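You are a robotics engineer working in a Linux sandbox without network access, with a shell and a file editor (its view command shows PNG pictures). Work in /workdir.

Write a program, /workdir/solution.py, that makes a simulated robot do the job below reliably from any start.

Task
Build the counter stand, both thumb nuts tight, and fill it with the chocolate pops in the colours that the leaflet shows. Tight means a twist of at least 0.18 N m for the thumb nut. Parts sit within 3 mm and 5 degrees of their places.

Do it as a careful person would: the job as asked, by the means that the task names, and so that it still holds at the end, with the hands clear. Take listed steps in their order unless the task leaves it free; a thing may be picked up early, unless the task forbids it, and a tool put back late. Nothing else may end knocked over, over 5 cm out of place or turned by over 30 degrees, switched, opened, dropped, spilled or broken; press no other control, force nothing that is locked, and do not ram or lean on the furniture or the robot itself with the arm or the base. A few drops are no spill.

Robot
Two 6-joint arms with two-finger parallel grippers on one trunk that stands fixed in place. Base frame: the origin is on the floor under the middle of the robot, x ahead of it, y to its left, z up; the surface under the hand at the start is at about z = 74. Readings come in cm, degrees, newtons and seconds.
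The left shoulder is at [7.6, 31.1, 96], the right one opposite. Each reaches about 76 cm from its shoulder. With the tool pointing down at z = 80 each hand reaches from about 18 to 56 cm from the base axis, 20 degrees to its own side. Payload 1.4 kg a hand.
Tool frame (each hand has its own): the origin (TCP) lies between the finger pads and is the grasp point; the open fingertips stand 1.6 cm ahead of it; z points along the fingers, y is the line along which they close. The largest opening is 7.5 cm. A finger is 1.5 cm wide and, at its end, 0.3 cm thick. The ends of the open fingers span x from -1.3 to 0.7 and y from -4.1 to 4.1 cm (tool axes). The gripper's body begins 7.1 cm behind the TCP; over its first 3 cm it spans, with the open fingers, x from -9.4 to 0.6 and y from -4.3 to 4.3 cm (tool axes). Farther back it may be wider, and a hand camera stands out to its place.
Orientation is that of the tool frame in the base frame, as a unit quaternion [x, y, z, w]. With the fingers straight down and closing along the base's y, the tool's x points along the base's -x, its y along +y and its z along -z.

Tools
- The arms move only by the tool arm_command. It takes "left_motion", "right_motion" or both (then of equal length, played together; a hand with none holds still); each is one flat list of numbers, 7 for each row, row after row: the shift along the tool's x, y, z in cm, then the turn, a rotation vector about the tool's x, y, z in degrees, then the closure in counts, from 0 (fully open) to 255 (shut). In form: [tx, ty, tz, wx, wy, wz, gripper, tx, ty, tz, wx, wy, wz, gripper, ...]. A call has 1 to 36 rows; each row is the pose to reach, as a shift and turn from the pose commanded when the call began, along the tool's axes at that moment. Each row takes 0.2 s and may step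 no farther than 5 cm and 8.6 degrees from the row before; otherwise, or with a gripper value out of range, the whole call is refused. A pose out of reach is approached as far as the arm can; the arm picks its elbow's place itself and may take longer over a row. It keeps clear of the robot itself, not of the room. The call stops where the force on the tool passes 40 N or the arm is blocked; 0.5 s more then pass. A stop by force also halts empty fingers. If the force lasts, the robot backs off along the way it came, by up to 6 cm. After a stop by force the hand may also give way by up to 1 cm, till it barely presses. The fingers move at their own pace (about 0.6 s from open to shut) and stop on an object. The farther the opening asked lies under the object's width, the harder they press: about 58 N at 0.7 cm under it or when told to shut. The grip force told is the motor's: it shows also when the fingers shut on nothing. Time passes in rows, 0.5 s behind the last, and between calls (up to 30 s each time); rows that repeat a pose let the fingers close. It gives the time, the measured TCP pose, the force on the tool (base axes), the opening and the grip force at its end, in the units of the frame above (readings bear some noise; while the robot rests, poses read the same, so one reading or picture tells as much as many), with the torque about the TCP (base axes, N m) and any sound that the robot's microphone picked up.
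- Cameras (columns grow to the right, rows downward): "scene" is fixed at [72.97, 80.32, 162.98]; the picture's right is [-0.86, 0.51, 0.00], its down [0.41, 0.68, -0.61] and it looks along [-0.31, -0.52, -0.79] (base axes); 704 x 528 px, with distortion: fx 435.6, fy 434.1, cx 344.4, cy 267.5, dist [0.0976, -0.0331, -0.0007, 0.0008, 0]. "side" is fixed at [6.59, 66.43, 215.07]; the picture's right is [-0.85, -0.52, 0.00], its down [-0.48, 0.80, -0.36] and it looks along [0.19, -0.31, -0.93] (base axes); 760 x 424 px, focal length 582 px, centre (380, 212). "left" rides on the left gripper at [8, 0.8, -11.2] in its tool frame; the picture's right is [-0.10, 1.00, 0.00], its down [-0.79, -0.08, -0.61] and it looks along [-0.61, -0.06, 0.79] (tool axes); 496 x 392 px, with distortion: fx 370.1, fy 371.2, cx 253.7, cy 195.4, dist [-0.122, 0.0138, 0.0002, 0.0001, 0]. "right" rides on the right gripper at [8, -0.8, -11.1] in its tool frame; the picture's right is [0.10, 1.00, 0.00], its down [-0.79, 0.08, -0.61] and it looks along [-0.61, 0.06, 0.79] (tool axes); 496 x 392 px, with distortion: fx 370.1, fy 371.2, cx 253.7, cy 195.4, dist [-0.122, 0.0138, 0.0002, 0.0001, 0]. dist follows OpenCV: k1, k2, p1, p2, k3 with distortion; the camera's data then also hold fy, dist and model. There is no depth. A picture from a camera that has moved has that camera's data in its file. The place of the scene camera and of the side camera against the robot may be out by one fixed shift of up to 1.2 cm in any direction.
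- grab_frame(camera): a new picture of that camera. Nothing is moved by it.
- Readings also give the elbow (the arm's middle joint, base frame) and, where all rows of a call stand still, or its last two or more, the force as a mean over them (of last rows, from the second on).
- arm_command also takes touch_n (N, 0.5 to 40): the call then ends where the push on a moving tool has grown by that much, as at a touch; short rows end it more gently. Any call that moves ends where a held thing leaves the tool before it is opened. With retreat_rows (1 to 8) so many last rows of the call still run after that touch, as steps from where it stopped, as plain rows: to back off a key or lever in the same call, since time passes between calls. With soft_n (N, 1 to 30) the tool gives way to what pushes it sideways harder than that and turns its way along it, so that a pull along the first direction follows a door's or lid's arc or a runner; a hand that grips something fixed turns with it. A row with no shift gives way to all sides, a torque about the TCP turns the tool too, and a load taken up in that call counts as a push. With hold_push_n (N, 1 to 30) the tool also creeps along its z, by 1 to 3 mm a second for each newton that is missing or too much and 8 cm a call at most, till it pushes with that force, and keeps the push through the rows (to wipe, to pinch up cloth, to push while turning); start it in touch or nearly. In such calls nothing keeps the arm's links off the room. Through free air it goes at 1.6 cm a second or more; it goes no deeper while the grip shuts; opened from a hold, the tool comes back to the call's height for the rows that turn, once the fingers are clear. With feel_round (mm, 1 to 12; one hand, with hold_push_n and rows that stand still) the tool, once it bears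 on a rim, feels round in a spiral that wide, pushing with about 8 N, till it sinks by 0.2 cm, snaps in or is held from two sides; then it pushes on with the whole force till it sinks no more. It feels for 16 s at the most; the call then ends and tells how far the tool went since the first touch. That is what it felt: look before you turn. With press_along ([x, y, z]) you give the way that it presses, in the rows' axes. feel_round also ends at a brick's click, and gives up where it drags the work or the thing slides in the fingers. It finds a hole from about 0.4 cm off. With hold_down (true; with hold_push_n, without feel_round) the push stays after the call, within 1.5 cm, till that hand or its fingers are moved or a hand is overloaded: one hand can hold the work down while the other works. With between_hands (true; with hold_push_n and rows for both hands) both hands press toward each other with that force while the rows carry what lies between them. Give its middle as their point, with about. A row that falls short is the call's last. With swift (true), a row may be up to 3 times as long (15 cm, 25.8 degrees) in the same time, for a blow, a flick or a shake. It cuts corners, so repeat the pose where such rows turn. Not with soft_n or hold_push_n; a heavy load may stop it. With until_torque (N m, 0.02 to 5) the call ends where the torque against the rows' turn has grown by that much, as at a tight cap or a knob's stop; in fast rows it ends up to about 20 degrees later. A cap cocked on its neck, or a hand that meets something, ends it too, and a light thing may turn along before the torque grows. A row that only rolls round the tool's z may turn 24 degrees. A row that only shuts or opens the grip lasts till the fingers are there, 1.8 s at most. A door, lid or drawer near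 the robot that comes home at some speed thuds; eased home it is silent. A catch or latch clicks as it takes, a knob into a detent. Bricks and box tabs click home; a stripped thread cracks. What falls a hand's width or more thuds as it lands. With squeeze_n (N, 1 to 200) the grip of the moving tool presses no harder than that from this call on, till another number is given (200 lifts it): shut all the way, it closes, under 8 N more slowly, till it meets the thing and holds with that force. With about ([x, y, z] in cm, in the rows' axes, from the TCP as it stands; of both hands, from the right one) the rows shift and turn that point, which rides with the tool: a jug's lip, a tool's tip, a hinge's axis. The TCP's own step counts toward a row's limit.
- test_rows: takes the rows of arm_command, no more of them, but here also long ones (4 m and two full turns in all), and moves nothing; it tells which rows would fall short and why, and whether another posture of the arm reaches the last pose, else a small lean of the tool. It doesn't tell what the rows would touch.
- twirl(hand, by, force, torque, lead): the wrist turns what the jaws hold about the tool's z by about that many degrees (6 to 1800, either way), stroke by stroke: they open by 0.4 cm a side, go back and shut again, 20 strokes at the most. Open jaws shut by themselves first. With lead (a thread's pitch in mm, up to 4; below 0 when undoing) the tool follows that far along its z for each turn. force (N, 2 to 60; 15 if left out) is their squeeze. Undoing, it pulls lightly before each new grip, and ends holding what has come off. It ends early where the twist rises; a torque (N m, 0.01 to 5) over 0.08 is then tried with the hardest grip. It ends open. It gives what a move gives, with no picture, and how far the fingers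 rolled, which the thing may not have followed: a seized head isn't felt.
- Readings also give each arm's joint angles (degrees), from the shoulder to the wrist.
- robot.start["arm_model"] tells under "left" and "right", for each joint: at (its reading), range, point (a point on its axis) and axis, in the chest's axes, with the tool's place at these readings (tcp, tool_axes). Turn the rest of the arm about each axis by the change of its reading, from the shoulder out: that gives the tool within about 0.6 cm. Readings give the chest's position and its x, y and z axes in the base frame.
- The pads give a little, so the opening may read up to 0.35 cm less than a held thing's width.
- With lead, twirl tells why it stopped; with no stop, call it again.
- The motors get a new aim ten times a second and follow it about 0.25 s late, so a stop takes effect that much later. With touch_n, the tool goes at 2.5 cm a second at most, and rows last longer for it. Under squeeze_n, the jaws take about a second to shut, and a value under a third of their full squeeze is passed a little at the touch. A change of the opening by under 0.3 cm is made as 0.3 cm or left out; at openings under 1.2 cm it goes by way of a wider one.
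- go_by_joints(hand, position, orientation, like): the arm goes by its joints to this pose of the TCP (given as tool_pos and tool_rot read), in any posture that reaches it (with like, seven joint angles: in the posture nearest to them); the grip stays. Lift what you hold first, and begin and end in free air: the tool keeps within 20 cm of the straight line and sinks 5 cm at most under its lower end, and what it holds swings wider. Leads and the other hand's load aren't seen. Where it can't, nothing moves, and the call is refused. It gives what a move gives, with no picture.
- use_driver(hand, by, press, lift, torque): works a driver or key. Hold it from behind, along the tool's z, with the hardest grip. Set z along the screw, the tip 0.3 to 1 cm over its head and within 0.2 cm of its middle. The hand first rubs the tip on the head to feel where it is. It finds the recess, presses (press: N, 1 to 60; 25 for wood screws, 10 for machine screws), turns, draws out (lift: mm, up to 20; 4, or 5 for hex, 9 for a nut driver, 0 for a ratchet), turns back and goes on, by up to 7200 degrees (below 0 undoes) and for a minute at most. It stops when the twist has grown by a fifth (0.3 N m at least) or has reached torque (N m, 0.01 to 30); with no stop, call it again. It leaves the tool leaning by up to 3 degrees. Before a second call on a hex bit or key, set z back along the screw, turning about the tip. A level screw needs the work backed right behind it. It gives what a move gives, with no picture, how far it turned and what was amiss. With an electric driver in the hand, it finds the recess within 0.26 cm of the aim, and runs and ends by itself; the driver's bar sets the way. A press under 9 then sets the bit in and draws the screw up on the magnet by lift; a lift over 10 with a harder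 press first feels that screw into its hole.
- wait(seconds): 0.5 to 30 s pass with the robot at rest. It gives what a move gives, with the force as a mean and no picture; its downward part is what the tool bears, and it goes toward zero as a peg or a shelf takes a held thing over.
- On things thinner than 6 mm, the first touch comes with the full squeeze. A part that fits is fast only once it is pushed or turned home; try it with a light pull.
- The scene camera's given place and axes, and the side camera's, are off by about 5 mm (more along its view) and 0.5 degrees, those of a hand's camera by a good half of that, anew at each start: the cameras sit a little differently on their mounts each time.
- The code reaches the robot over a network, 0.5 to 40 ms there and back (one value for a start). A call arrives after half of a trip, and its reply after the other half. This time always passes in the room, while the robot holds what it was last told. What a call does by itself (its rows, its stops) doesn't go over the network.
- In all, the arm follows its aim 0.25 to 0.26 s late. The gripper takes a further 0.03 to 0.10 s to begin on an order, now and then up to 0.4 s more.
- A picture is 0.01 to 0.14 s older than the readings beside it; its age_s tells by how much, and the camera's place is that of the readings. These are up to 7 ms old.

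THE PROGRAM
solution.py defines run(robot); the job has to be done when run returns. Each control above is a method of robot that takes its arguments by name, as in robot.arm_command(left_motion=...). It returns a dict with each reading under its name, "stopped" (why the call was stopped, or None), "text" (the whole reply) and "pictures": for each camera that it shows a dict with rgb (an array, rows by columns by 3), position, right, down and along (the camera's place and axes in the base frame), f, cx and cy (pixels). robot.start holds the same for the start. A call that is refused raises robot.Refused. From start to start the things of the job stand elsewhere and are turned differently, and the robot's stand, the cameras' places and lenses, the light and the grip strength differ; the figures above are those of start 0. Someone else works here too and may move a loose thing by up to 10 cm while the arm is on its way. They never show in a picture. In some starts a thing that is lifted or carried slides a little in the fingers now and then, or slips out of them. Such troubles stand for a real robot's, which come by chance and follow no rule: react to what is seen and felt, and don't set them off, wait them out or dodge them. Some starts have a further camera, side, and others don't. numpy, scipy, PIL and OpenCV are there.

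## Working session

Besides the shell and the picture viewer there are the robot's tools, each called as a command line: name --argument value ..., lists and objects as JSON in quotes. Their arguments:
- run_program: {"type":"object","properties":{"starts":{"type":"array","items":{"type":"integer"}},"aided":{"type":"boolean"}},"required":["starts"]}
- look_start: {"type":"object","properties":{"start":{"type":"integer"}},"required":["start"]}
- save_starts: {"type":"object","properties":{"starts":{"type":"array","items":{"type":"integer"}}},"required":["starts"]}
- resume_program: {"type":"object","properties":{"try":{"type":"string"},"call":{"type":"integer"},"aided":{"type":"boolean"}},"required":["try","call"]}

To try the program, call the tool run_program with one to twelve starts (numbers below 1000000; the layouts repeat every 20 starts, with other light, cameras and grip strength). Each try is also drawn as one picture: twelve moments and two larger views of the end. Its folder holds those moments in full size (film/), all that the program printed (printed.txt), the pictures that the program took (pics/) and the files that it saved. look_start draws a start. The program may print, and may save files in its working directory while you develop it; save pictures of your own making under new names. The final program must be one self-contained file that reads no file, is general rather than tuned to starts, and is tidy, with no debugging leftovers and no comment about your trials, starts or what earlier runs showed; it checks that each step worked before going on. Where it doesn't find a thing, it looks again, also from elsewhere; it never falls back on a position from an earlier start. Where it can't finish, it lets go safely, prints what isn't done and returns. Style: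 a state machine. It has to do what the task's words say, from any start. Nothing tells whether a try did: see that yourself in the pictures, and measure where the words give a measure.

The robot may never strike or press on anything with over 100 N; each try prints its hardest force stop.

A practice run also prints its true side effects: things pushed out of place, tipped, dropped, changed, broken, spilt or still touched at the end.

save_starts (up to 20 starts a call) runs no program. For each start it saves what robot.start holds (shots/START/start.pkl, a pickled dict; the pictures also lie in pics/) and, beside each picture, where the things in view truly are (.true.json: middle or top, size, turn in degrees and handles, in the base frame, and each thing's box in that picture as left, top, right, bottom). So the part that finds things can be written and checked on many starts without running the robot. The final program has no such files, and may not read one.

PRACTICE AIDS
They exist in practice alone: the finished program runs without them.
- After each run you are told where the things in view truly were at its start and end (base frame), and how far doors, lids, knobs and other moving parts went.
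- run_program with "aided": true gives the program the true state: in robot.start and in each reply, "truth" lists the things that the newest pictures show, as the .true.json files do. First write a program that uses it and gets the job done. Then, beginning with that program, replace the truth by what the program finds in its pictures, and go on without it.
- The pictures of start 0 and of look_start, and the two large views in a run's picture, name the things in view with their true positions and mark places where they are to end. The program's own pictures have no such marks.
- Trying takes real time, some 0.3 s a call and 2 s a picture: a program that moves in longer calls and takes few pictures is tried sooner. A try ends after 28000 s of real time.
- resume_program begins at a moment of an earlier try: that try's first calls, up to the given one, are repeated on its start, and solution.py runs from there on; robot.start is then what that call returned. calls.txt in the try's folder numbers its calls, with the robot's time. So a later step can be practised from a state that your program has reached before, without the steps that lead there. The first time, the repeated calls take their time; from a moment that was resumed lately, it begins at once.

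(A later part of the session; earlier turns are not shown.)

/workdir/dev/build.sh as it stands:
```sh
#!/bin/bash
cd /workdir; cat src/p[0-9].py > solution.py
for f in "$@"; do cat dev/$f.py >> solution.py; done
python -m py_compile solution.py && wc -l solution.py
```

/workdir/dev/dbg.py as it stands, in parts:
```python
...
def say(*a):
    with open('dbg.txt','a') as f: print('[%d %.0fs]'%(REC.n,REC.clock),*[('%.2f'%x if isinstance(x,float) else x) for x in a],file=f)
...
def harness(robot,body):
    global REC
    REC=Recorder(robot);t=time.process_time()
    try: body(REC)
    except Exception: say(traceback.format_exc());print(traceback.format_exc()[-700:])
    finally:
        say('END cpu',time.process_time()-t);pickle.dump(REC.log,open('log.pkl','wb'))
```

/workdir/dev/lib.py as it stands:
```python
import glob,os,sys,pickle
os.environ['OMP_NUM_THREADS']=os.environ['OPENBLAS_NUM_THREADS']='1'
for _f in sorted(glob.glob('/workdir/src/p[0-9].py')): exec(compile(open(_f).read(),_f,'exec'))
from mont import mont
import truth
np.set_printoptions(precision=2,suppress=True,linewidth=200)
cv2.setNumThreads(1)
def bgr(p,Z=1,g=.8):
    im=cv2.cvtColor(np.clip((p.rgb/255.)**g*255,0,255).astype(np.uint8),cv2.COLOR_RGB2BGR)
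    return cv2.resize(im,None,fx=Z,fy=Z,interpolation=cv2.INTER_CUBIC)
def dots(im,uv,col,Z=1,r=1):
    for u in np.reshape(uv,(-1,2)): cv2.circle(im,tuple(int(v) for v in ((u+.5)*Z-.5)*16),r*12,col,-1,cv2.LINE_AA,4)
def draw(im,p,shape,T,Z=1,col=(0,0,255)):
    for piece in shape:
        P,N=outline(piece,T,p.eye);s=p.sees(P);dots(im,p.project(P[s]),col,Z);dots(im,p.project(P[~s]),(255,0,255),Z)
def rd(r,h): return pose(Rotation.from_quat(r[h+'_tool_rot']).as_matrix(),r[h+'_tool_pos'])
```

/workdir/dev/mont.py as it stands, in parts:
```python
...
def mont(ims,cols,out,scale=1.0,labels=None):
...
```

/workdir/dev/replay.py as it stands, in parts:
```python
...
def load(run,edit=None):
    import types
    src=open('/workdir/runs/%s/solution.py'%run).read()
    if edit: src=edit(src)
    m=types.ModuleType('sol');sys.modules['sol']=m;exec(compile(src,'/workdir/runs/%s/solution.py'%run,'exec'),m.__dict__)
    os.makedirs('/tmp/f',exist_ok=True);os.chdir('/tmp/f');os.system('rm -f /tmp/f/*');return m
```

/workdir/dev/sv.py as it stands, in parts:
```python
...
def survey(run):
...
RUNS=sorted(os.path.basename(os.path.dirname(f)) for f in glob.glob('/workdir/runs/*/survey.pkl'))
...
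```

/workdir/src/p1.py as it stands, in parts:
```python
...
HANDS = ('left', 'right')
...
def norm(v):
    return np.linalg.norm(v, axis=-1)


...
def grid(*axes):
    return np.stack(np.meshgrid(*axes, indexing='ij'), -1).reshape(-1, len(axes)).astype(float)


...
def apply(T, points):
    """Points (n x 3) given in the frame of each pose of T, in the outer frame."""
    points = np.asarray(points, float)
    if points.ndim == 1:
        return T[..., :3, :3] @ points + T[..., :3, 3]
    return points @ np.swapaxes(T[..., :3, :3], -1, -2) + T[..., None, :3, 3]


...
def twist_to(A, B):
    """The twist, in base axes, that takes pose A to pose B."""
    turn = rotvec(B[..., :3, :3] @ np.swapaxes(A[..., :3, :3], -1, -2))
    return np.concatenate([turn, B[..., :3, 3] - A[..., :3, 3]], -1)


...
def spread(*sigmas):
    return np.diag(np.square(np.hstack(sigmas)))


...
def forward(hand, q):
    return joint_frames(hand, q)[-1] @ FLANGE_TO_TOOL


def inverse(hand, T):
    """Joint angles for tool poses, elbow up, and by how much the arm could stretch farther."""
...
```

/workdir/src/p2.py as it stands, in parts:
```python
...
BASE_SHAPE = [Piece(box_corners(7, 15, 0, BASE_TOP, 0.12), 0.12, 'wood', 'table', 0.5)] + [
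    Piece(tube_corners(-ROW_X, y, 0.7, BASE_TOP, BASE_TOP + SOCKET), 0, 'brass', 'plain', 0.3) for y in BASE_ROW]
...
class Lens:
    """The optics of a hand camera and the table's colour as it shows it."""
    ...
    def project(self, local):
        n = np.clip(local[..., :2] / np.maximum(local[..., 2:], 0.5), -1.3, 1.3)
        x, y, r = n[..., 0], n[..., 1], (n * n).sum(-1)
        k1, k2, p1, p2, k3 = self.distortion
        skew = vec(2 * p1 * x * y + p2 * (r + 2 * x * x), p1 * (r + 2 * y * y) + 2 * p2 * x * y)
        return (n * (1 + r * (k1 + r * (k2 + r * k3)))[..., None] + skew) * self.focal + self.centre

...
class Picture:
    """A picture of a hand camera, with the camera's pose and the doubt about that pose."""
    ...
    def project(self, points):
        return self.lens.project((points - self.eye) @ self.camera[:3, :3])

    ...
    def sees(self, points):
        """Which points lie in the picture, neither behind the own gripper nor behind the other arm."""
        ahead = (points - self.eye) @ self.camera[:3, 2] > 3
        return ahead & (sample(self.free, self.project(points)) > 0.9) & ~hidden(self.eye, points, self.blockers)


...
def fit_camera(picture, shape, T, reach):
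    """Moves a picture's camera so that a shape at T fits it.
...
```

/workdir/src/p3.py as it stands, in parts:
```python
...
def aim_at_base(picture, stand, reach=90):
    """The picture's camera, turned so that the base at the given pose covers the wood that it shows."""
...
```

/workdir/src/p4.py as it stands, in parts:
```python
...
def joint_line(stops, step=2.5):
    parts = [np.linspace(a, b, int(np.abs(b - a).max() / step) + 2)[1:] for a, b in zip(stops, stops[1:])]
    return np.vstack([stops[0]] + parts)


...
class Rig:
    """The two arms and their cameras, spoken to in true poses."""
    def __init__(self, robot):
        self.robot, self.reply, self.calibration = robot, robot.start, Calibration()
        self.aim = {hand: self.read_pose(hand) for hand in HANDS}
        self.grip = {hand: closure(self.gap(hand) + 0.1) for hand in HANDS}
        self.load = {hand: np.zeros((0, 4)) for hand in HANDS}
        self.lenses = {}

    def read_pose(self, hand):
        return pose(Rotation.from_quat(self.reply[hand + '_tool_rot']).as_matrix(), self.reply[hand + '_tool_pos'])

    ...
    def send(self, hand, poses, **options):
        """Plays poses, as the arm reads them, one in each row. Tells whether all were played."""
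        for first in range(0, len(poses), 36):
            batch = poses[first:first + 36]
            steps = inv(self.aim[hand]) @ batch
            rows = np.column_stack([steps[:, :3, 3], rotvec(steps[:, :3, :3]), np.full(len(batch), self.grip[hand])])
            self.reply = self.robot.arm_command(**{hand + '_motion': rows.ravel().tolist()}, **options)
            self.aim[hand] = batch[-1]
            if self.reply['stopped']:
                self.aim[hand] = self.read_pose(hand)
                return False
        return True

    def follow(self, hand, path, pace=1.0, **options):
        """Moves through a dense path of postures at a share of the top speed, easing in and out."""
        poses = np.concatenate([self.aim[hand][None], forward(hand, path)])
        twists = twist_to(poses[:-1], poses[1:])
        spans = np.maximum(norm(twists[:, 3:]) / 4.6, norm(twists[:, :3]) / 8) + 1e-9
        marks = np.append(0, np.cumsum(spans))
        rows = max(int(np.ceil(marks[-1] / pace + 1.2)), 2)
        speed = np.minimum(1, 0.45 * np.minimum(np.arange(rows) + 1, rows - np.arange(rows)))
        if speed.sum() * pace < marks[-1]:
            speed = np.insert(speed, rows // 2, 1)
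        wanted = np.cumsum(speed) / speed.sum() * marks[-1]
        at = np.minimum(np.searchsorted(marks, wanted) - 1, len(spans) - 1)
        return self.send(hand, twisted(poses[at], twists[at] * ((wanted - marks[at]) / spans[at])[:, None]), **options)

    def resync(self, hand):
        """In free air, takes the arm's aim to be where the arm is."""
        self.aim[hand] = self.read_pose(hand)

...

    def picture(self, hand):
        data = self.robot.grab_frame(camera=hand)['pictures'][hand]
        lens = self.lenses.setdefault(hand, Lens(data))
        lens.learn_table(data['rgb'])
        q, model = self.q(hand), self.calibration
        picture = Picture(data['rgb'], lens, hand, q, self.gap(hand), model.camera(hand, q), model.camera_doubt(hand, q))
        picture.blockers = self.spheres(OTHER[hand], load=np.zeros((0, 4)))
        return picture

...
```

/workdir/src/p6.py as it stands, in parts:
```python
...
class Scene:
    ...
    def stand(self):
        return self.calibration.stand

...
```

View /workdir/v/a.png

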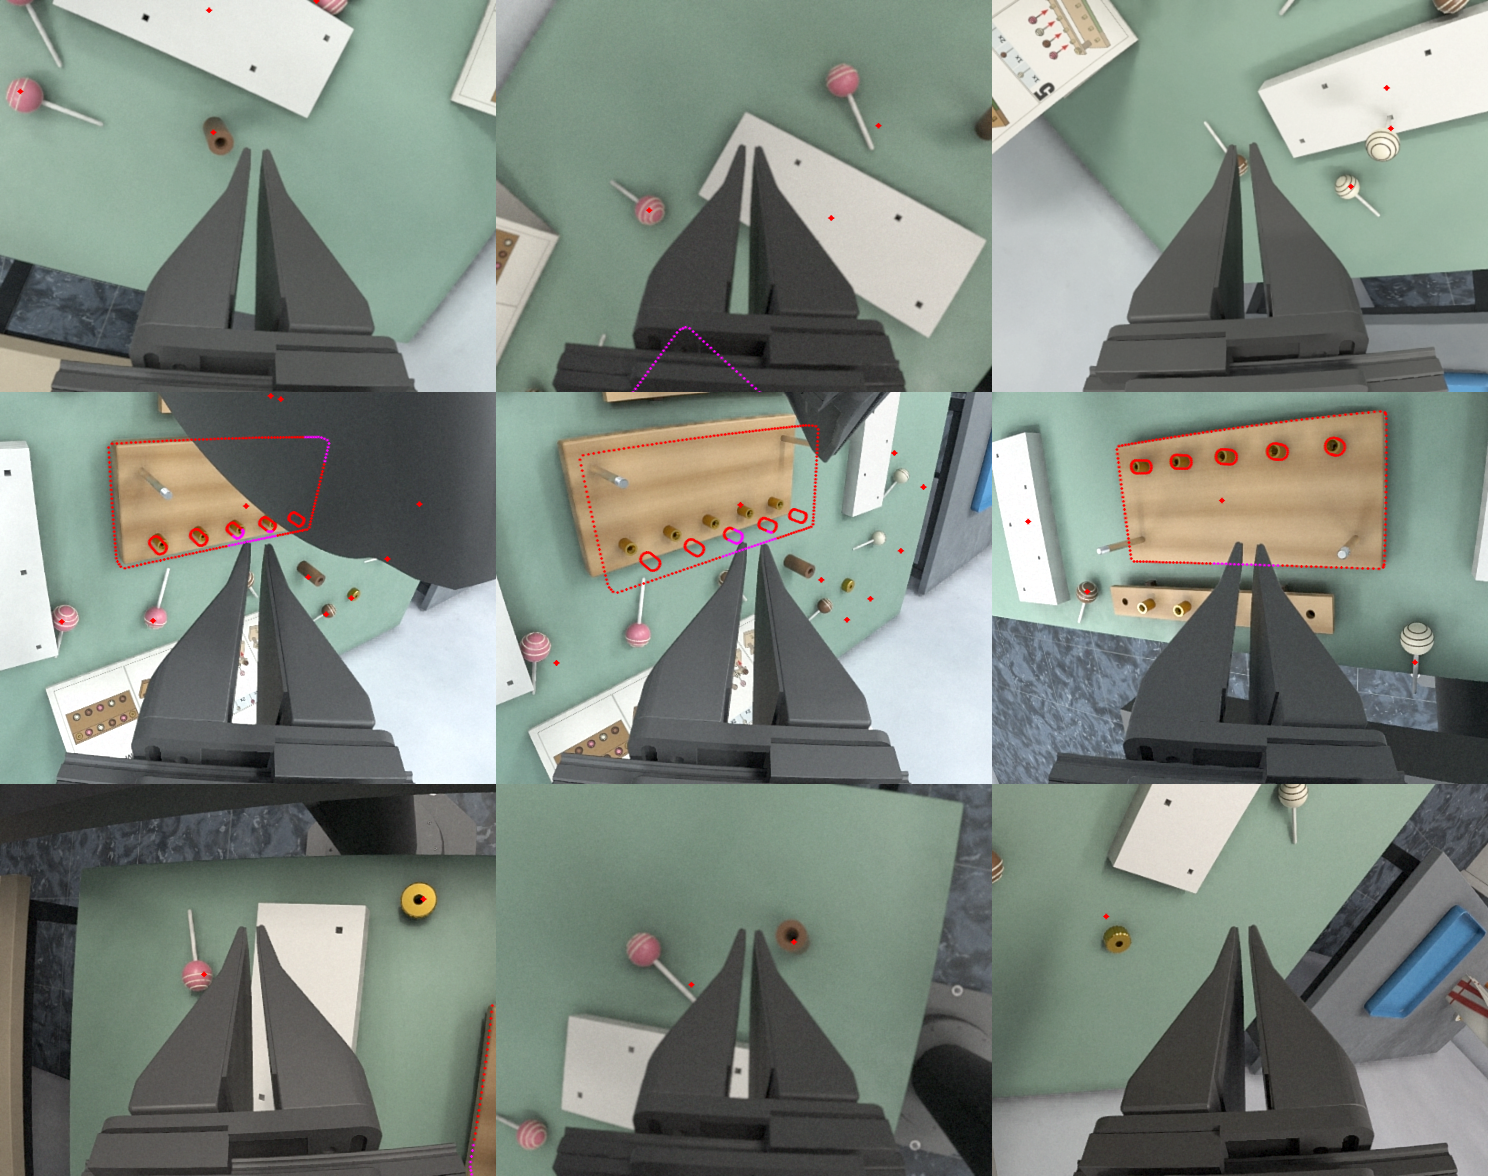

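```bash
cd /workdir; sed -n 22,27p runs/008_start111/calls.txt | cut -c1-200; cat > dev/x7.py <<'E'
def load_survey(g,run):
    d=pickle.load(open('/workdir/runs/%s/survey.pkl'%run,'rb'));c=g.calibration;c.errors,c.doubt,c.places,c.finger_sights=d['errors'],d['doubt'],d['places'],d['fs'];c.sights=[c.Sight(*s) for s in d['sights']]
    for h in HANDS: g.lenses[h]=l=Lens.__new__(Lens);l.__dict__=d['lens'][h]
def body(robot):
    g=Rig(robot);load_survey(g,'008_start111');c=g.calibration;h='right'
    def look(tag):
        p=g.picture(h);C=p.camera;p.camera=aim_at_base(p,c.stand);p.doubt=spread([2]*3,[1]*3);s,H,a=fit_camera(p,BASE_SHAPE,c.stand,22);say(tag,p.q.round(),a.sum(),len(a),twist_to(C,p.camera))
    look('now');g.reply=robot.wait(seconds=2);look('waited');q0=g.q(h)
    for j,d in[(2,4),(2,0),(2,-4),(2,0),(3,-6),(3,0),(1,-6),(1,0),(2,15),(2,0)]:
        q=q0.copy();q[j]+=d;g.resync(h);g.follow(h,joint_line([g.q(h),q])[1:]);look((j,d))
def run(robot): harness(robot,body)
E
dev/build.sh dbg x7
```

```text
22 29.2 s grab_frame
23 30.5 s arm_command
24 30.5 s grab_frame
25 37.0 s arm_command
26 42.6 s arm_command
27 42.6 s grab_frame
1124 solution.py
```

resume_program --try "008_start111" --call 23 --aided true

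```text
start 111: the program ran to its end; ended at 45 s after 23 calls; force stops 0; side effects: none; picture: runs/009_start111/film.png
truly, at the start (base frame, cm): stand base middle [37.8, 32.0, 78.7], turned 90.0 degrees; stand shelf middle [25.6, 36.5, 76.6], turned -89.0 degrees; wooden pillar middle [54.4, 49.3, 76.5], turned 22.0 degrees; wooden pillar middle [53.3, -8.0, 76.5], turned 9.0 degrees; milk chocolate pop middle [68.9, 56.9, 74.9], turned -149.0 degrees; white chocolate pop middle [20.9, 13.5, 74.7], turned 92.0 degrees; ruby chocolate pop middle [52.1, 22.0, 74.9], turned 69.0 degrees; milk chocolate pop middle [54.8, 37.3, 74.9], turned -54.0 degrees; white chocolate pop middle [57.5, 72.5, 74.9], turned -173.0 degrees; ruby chocolate pop middle [40.8, -4.5, 74.9], turned -88.0 degrees; milk chocolate pop middle [23.8, 58.7, 74.9], turned 50.0 degrees; white chocolate pop middle [46.5, 78.0, 74.9], turned -135.0 degrees; ruby chocolate pop middle [53.5, 8.5, 74.9], turned -107.0 degrees; thumb nut middle [66.1, 67.6, 74.8], turned 139.0 degrees; thumb nut middle [24.2, -9.9, 74.8], turned -50.0 degrees; drying block middle [42.4, 3.5, 75.3], turned -93.0 degrees
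truly, at the end (base frame, cm): stand base middle [37.8, 32.0, 78.7], turned 90.0 degrees; stand shelf middle [25.6, 36.5, 76.6], turned -89.0 degrees; wooden pillar middle [54.4, 49.3, 76.5], turned 22.0 degrees; wooden pillar middle [53.3, -8.0, 76.5], turned 9.0 degrees; milk chocolate pop middle [68.9, 56.9, 74.9], turned -149.0 degrees; white chocolate pop middle [20.9, 13.5, 74.7], turned 92.0 degrees; ruby chocolate pop middle [52.1, 22.0, 74.9], turned 69.0 degrees; milk chocolate pop middle [54.8, 37.3, 74.9], turned -54.0 degrees; white chocolate pop middle [57.5, 72.5, 74.9], turned -173.0 degrees; ruby chocolate pop middle [40.8, -4.5, 74.9], turned -88.0 degrees; milk chocolate pop middle [23.8, 58.7, 74.9], turned 50.0 degrees; white chocolate pop middle [46.5, 78.0, 74.9], turned -135.0 degrees; ruby chocolate pop middle [53.5, 8.5, 74.9], turned -107.0 degrees; thumb nut middle [66.1, 67.6, 74.8], turned 139.0 degrees; thumb nut middle [24.2, -9.9, 74.8], turned -50.0 degrees; shelf rest middle [25.6, 36.5, 74.6], turned -89.0 degrees
```

```bash
cd /workdir; cat runs/009_start111/dbg.txt
```

```text
[1 30s] now [ 46.  51. -57.  75.  31.  54.] 346 355 [ 1.95 -2.73  0.11 -0.33  0.09  1.17]
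[3 33s] waited [ 46.  51. -56.  74.  31.  54.] 323 328 [-0.4  -0.33  0.04 -0.28 -0.04  0.04]
[5 34s] (2, 4) [ 46.  49. -50.  72.  31.  55.] 281 284 [-0.3  -0.49 -0.02 -0.22 -0.14 -0.16]
[7 35s] (2, 0) [ 46.  52. -57.  74.  31.  54.] 317 325 [-0.4  -0.42  0.03 -0.41 -0.1  -0.05]
[9 36s] (2, -4) [ 46.  53. -63.  75.  31.  54.] 350 358 [-0.44 -0.63 -0.17 -0.54 -0.23 -0.12]
[11 37s] (2, 0) [ 46.  50. -54.  72.  31.  54.] 314 319 [-1.06  0.25  0.05 -0.43 -0.21 -0.52]
[13 38s] (3, -6) [ 46.  51. -57.  69.  31.  54.] 351 358 [-0.38 -0.5  -0.15 -0.32 -0.13 -0.09]
[15 40s] (3, 0) [ 46.  51. -57.  73.  31.  54.] 326 333 [-0.35 -0.59 -0.08 -0.45 -0.17 -0.12]
[17 41s] (1, -6) [ 46.  45. -57.  74.  31.  54.] 339 346 [-0.52 -0.54 -0.29 -0.36 -0.14 -0.29]
[19 42s] (1, 0) [ 46.  51. -57.  74.  31.  54.] 321 330 [-0.48 -0.27 -0.02 -0.33 -0.1  -0.03]
[21 44s] (2, 15) [ 46.  51. -41.  73.  31.  54.] 254 256 [-0.41 -0.33  0.04 -0.27 -0.05 -0.12]
[23 45s] (2, 0) [ 46.  53. -58.  75.  31.  54.] 322 328 [ 0.4  -1.12 -0.27 -0.14 -0.12  0.43]
[23 45s] END cpu 1.23
```

```bash
cd /workdir; python - <<'E'
s=open('dev/x7.py').read()
a=s.index("    def look(tag)")
s=s[:a]+'''    def look():
        p=g.picture(h);C=p.camera;p.camera=aim_at_base(p,c.stand);p.doubt=spread([2]*3,[1]*3);s,H,a=fit_camera(p,BASE_SHAPE,c.stand,22);s,H,a=fit_camera(p,BASE_SHAPE,c.stand,4)
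        return np.append(p.project(apply(c.stand,[0,0,2]))-Picture(p.rgb,p.lens,h,p.q,p.gap,C,0).project(apply(c.stand,[0,0,2])),g.read_pose(h)[:3,3]*10)
    q0=g.q(h)
    for d in[[0,-15,17,-4,-8,0],[0,0,0,0,0,0],[0,-4,10,-6,0,0],[0,0,0,0,0,0],[8,0,0,0,-10,0],[0,0,0,0,0,0],[0,-1,2,-1,0,0],[0,-25,40,-15,0,0]]:
        q=q0+d;g.resync(h);g.follow(h,joint_line([g.q(h),q])[1:]);o=[look()]
        for w in(.5,.5,.5,1.5): g.reply=robot.wait(seconds=w);o.append(look())
        o=np.array(o);say(d,o[-1,:2],'px',norm((o-o[-1])[:-1,:2]),'read mm',norm((o-o[-1])[:-1,2:]))
def run(robot): harness(robot,body)
'''
open('dev/x7.py','w').write(s)
E
dev/build.sh dbg x7
```

```text
1127 solution.py
```

resume_program --try "008_start111" --call 23 --aided true

```text
start 111: the program ran to its end; ended at 85 s after 80 calls; force stops 0; side effects: none; picture: runs/010_start111/film.png
truly, at the start (base frame, cm): stand base middle [37.8, 32.0, 78.7], turned 90.0 degrees; stand shelf middle [25.6, 36.5, 76.6], turned -89.0 degrees; wooden pillar middle [54.4, 49.3, 76.5], turned 22.0 degrees; wooden pillar middle [53.3, -8.0, 76.5], turned 9.0 degrees; milk chocolate pop middle [68.9, 56.9, 74.9], turned -149.0 degrees; white chocolate pop middle [20.9, 13.5, 74.7], turned 92.0 degrees; ruby chocolate pop middle [52.1, 22.0, 74.9], turned 69.0 degrees; milk chocolate pop middle [54.8, 37.3, 74.9], turned -54.0 degrees; white chocolate pop middle [57.5, 72.5, 74.9], turned -173.0 degrees; ruby chocolate pop middle [40.8, -4.5, 74.9], turned -88.0 degrees; milk chocolate pop middle [23.8, 58.7, 74.9], turned 50.0 degrees; white chocolate pop middle [46.5, 78.0, 74.9], turned -135.0 degrees; ruby chocolate pop middle [53.5, 8.5, 74.9], turned -107.0 degrees;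 thumb nut middle [66.1, 67.6, 74.8], turned 139.0 degrees; thumb nut middle [24.2, -9.9, 74.8], turned -50.0 degrees; drying block middle [42.4, 3.5, 75.3], turned -93.0 degrees
truly, at the end (base frame, cm): stand base middle [37.8, 32.0, 78.7], turned 90.0 degrees; stand shelf middle [25.6, 36.5, 76.6], turned -89.0 degrees; wooden pillar middle [54.4, 49.3, 76.5], turned 22.0 degrees; wooden pillar middle [53.3, -8.0, 76.5], turned 9.0 degrees; milk chocolate pop middle [68.9, 56.9, 74.9], turned -149.0 degrees; white chocolate pop middle [20.9, 13.5, 74.7], turned 92.0 degrees; ruby chocolate pop middle [52.1, 22.0, 74.9], turned 69.0 degrees; milk chocolate pop middle [54.8, 37.3, 74.9], turned -54.0 degrees; white chocolate pop middle [57.5, 72.5, 74.9], turned -173.0 degrees; ruby chocolate pop middle [40.8, -4.5, 74.9], turned -88.0 degrees; milk chocolate pop middle [23.8, 58.7, 74.9], turned 50.0 degrees; white chocolate pop middle [46.5, 78.0, 74.9], turned -135.0 degrees; ruby chocolate pop middle [53.5, 8.5, 74.9], turned -107.0 degrees; thumb nut middle [66.1, 67.6, 74.8], turned 139.0 degrees; thumb nut middle [24.2, -9.9, 74.8], turned -50.0 degrees; shelf rest middle [25.6, 36.5, 74.6], turned -89.0 degrees
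```

```bash
cd /workdir; cat runs/010_start111/dbg.txt
```

```text
[10 37s] [0, -15, 17, -4, -8, 0] [ 1.61 -2.84] px [22.05  0.04  0.18  0.39] read mm [1.53 0.52 0.42 0.28]
[20 44s] [0, 0, 0, 0, 0, 0] [4.22 0.13] px [37.57  0.63  0.14  0.12] read mm [3.45 0.17 0.   0.  ]
[30 51s] [0, -4, 10, -6, 0, 0] [ 1.4  -0.96] px [30.23  0.49  0.16  0.11] read mm [1.75 0.3  0.3  0.17]
[40 58s] [0, 0, 0, 0, 0, 0] [3.51 0.17] px [17.67  0.35  0.24  0.17] read mm [0.41 0.3  0.2  0.1 ]
[50 65s] [8, 0, 0, 0, -10, 0] [ 4.64 -2.87] px [0.83 0.71 0.72 0.83] read mm [0.52 0.14 0.14 0.14]
[60 72s] [0, 0, 0, 0, 0, 0] [2.82 0.13] px [1.36 0.06 0.06 0.03] read mm [1.49 0.1  0.   0.  ]
[70 78s] [0, -1, 2, -1, 0, 0] [2.72 0.83] px [1.68 0.28 0.21 0.16] read mm [0.22 0.14 0.14 0.  ]
[80 85s] [0, -25, 40, -15, 0, 0] [ 0.64 -2.65] px [49.15  0.11  0.35  0.31] read mm [2.67 0.37 0.3  0.14]
[80 85s] END cpu 4.77
```

```bash
cd /workdir; python - <<'E'
s=open('dev/x7.py').read()
a=s.index("    for d in[[0,-15")
s=s[:a]+'''    q0=q0+[0,-8,8,0,0,0]
    for pace in(1,.5,.25):
      for d in[[0,-15,17,-4,-8,0],[0,0,0,0,0,0],[0,-25,40,-15,0,0],[0,-35,57,-22,0,0],[0,-25,40,-15,0,0],[0,0,0,0,0,0]]:
        q=q0+d;g.resync(h);t=robot.clock;g.follow(h,joint_line([g.q(h),q])[1:],pace);t=robot.clock-t;n=len(robot.log[-1][1][h+'_motion'])//7;ja=np.array(g.reply[h+'_joint angles']);o=[look()];age=robot.log[-1][2]['pictures'][h]['age_s']
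        o.append(look());g.reply=robot.wait(seconds=.5);o.append(look())
        o=np.array(o);say(pace,d[2],'rows',n,'t',t,'age',age,'px',(o-o[-1])[:-1,:2].round(1).tolist(),(ja-g.reply[h+'_joint angles'])[[1,3,4]])
def run(robot): harness(robot,body)
'''
open('dev/x7.py','w').write(s)
E
dev/build.sh dbg x7
```

```text
1129 solution.py
```

resume_program --try "008_start111" --call 23 --aided true

```text
start 111: the program ran to its end; ended at 85 s after 90 calls; force stops 0; side effects: none; picture: runs/011_start111/film.png
truly, at the start (base frame, cm): stand base middle [37.8, 32.0, 78.7], turned 90.0 degrees; stand shelf middle [25.6, 36.5, 76.6], turned -89.0 degrees; wooden pillar middle [54.4, 49.3, 76.5], turned 22.0 degrees; wooden pillar middle [53.3, -8.0, 76.5], turned 9.0 degrees; milk chocolate pop middle [68.9, 56.9, 74.9], turned -149.0 degrees; white chocolate pop middle [20.9, 13.5, 74.7], turned 92.0 degrees; ruby chocolate pop middle [52.1, 22.0, 74.9], turned 69.0 degrees; milk chocolate pop middle [54.8, 37.3, 74.9], turned -54.0 degrees; white chocolate pop middle [57.5, 72.5, 74.9], turned -173.0 degrees; ruby chocolate pop middle [40.8, -4.5, 74.9], turned -88.0 degrees; milk chocolate pop middle [23.8, 58.7, 74.9], turned 50.0 degrees; white chocolate pop middle [46.5, 78.0, 74.9], turned -135.0 degrees; ruby chocolate pop middle [53.5, 8.5, 74.9], turned -107.0 degrees; thumb nut middle [66.1, 67.6, 74.8], turned 139.0 degrees; thumb nut middle [24.2, -9.9, 74.8], turned -50.0 degrees; drying block middle [42.4, 3.5, 75.3], turned -93.0 degrees
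truly, at the end (base frame, cm): stand base middle [37.8, 32.0, 78.7], turned 90.0 degrees; stand shelf middle [25.6, 36.5, 76.6], turned -89.0 degrees; wooden pillar middle [54.4, 49.3, 76.5], turned 22.0 degrees; wooden pillar middle [53.3, -8.0, 76.5], turned 9.0 degrees; milk chocolate pop middle [68.9, 56.9, 74.9], turned -149.0 degrees; white chocolate pop middle [20.9, 13.5, 74.7], turned 92.0 degrees; ruby chocolate pop middle [52.1, 22.0, 74.9], turned 69.0 degrees; milk chocolate pop middle [54.8, 37.3, 74.9], turned -54.0 degrees; white chocolate pop middle [57.5, 72.5, 74.9], turned -173.0 degrees; ruby chocolate pop middle [40.8, -4.5, 74.9], turned -88.0 degrees; milk chocolate pop middle [23.8, 58.7, 74.9], turned 50.0 degrees; white chocolate pop middle [46.5, 78.0, 74.9], turned -135.0 degrees; ruby chocolate pop middle [53.5, 8.5, 74.9], turned -107.0 degrees; thumb nut middle [66.1, 67.6, 74.8], turned 139.0 degrees; thumb nut middle [24.2, -9.9, 74.8], turned -50.0 degrees; shelf rest middle [25.6, 36.5, 74.6], turned -89.0 degrees
```

```bash
cd /workdir; cat runs/011_start111/dbg.txt
```

```text
[5 33s] 1 17 rows 4 t 1.30 age 0.03 px [[21.6, 13.3], [23.7, 15.2]] [ 0.   0.2 -0.7]
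[10 36s] 1 0 rows 3 t 1.30 age 0.04 px [[-14.4, -9.5], [-14.5, -9.5]] [0.  0.3 0.4]
[15 39s] 1 40 rows 4 t 1.50 age 0.04 px [[15.0, 9.0], [9.0, 5.6]] [ 0.1 -0.4  0. ]
[20 41s] 1 57 rows 3 t 1.20 age 0.03 px [[0.8, 0.3], [0.8, 0.3]] [-0.1  0.1  0. ]
[25 44s] 1 40 rows 3 t 1.30 age 0.04 px [[0.3, -1.2], [-0.1, -1.4]] [0.  0.1 0. ]
[30 47s] 1 0 rows 4 t 1.50 age 0.05 px [[-14.4, -8.6], [-12.7, -7.7]] [0.  0.1 0.3]
[35 49s] 0.50 17 rows 4 t 1.50 age 0.04 px [[0.0, 0.1], [0.1, 0.1]] [0. 0. 0.]
[40 52s] 0.50 0 rows 4 t 1.60 age 0.04 px [[-1.9, -0.6], [3.3, 2.9]] [-0.2 -0.2 -0.2]
[45 56s] 0.50 40 rows 6 t 1.80 age 0.03 px [[0.1, 1.2], [0.4, 1.4]] [-0.1 -0.1  0. ]
[50 58s] 0.50 57 rows 4 t 1.50 age 0.02 px [[0.4, -0.3], [0.4, -0.3]] [0. 0. 0.]
[55 61s] 0.50 40 rows 4 t 1.50 age 0.02 px [[0.1, 0.0], [0.1, 0.0]] [0. 0. 0.]
[60 64s] 0.50 0 rows 6 t 1.90 age 0.03 px [[-8.6, -4.8], [-4.2, -2.6]] [ 0.  -0.4  0.4]
[65 68s] 0.25 17 rows 6 t 1.90 age 0.04 px [[0.1, 0.6], [0.1, 0.6]] [-0.1  0.   0. ]
[70 71s] 0.25 0 rows 6 t 2.10 age 0.03 px [[0.5, 0.1], [2.1, 1.3]] [-0.3  0.2 -0.1]
[75 75s] 0.25 40 rows 9 t 2.50 age 0.05 px [[0.1, -0.0], [0.0, -0.1]] [-0.1  0.   0. ]
[80 78s] 0.25 57 rows 6 t 1.90 age 0.02 px [[-0.0, -0.1], [0.0, -0.1]] [0. 0. 0.]
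[85 81s] 0.25 40 rows 6 t 1.80 age 0.04 px [[-0.5, 1.0], [-0.6, 0.9]] [0. 0. 0.]
[90 85s] 0.25 0 rows 9 t 2.50 age 0.04 px [[-0.7, -0.1], [-0.6, -0.1]] [0. 0. 0.]
[90 85s] END cpu 7.39
```

```bash
cd /workdir; python - <<'E'
s=open('src/p4.py').read()
a=s.index("        poses = np.concatenate([self.aim[hand][None], forward(hand, path)])");b=s.index("        wanted = np.cumsum")
s=s[:a]+'''        poses = np.concatenate([self.aim[hand][None], forward(hand, path)])
        twists = twist_to(poses[:-1], poses[1:])
        swings = np.abs(np.diff(inverse(hand, poses)[0][:, :4], axis=0)).max(1)
        spans = np.max([norm(twists[:, 3:]) / 4.6, norm(twists[:, :3]) / 8, swings / 7], 0) + 1e-9
        marks = np.append(0, np.cumsum(spans))
        speed = np.ones(1)
        while len(speed) < 2 or speed.sum() * pace < marks[-1]:
            rows = np.arange(len(speed) + 1)
            speed = np.minimum(1, 0.3 * (1 + np.minimum(rows, rows[::-1])))
'''+s[b:]
s=s.replace('''    def picture(self, hand):
''','''    def rest(self):
        """Lets the arms come to rest, if they have just moved."""
        if not self.rested:
            self.reply, self.rested = self.robot.wait(seconds=0.5), True

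    def picture(self, hand):
        self.rest()
''')
s=s.replace("        self.lenses = {}\n","        self.lenses, self.rested = {}, True\n")
s=s.replace("            self.aim[hand] = batch[-1]\n","            self.aim[hand], self.rested = batch[-1], False\n")
open('src/p4.py','w').write(s)
E
cd dev; python - <<'E'
from sv import *
# one clear view of the leaflet for a reminder of its layout
best=[]
for r in RUNS:
    sc=survey(r)
    for p in sc.pictures:
        x=sc.stand[:3,3]+[27,-14,10]
        if p.sees(x+grid([0],[-6,6],[-4,4])).all(): best.append((norm(p.eye-x),r,p))
best.sort(key=lambda b:b[0]);print([(round(b[0]),b[1]) for b in best]);mont([bgr(b[2],1,1) for b in best[:6]],3,'/workdir/v/a.png')
E
```

```text
[(41, '008_start107'), (43, '008_start106'), (44, '008_start116'), (49, '008_start111'), (49, '007_start5'), (50, '008_start108'), (57, '008_start100'), (58, '008_start111'), (62, '008_start108'), (63, '008_start107'), (64, '008_start101'), (76, '008_start109')]
```

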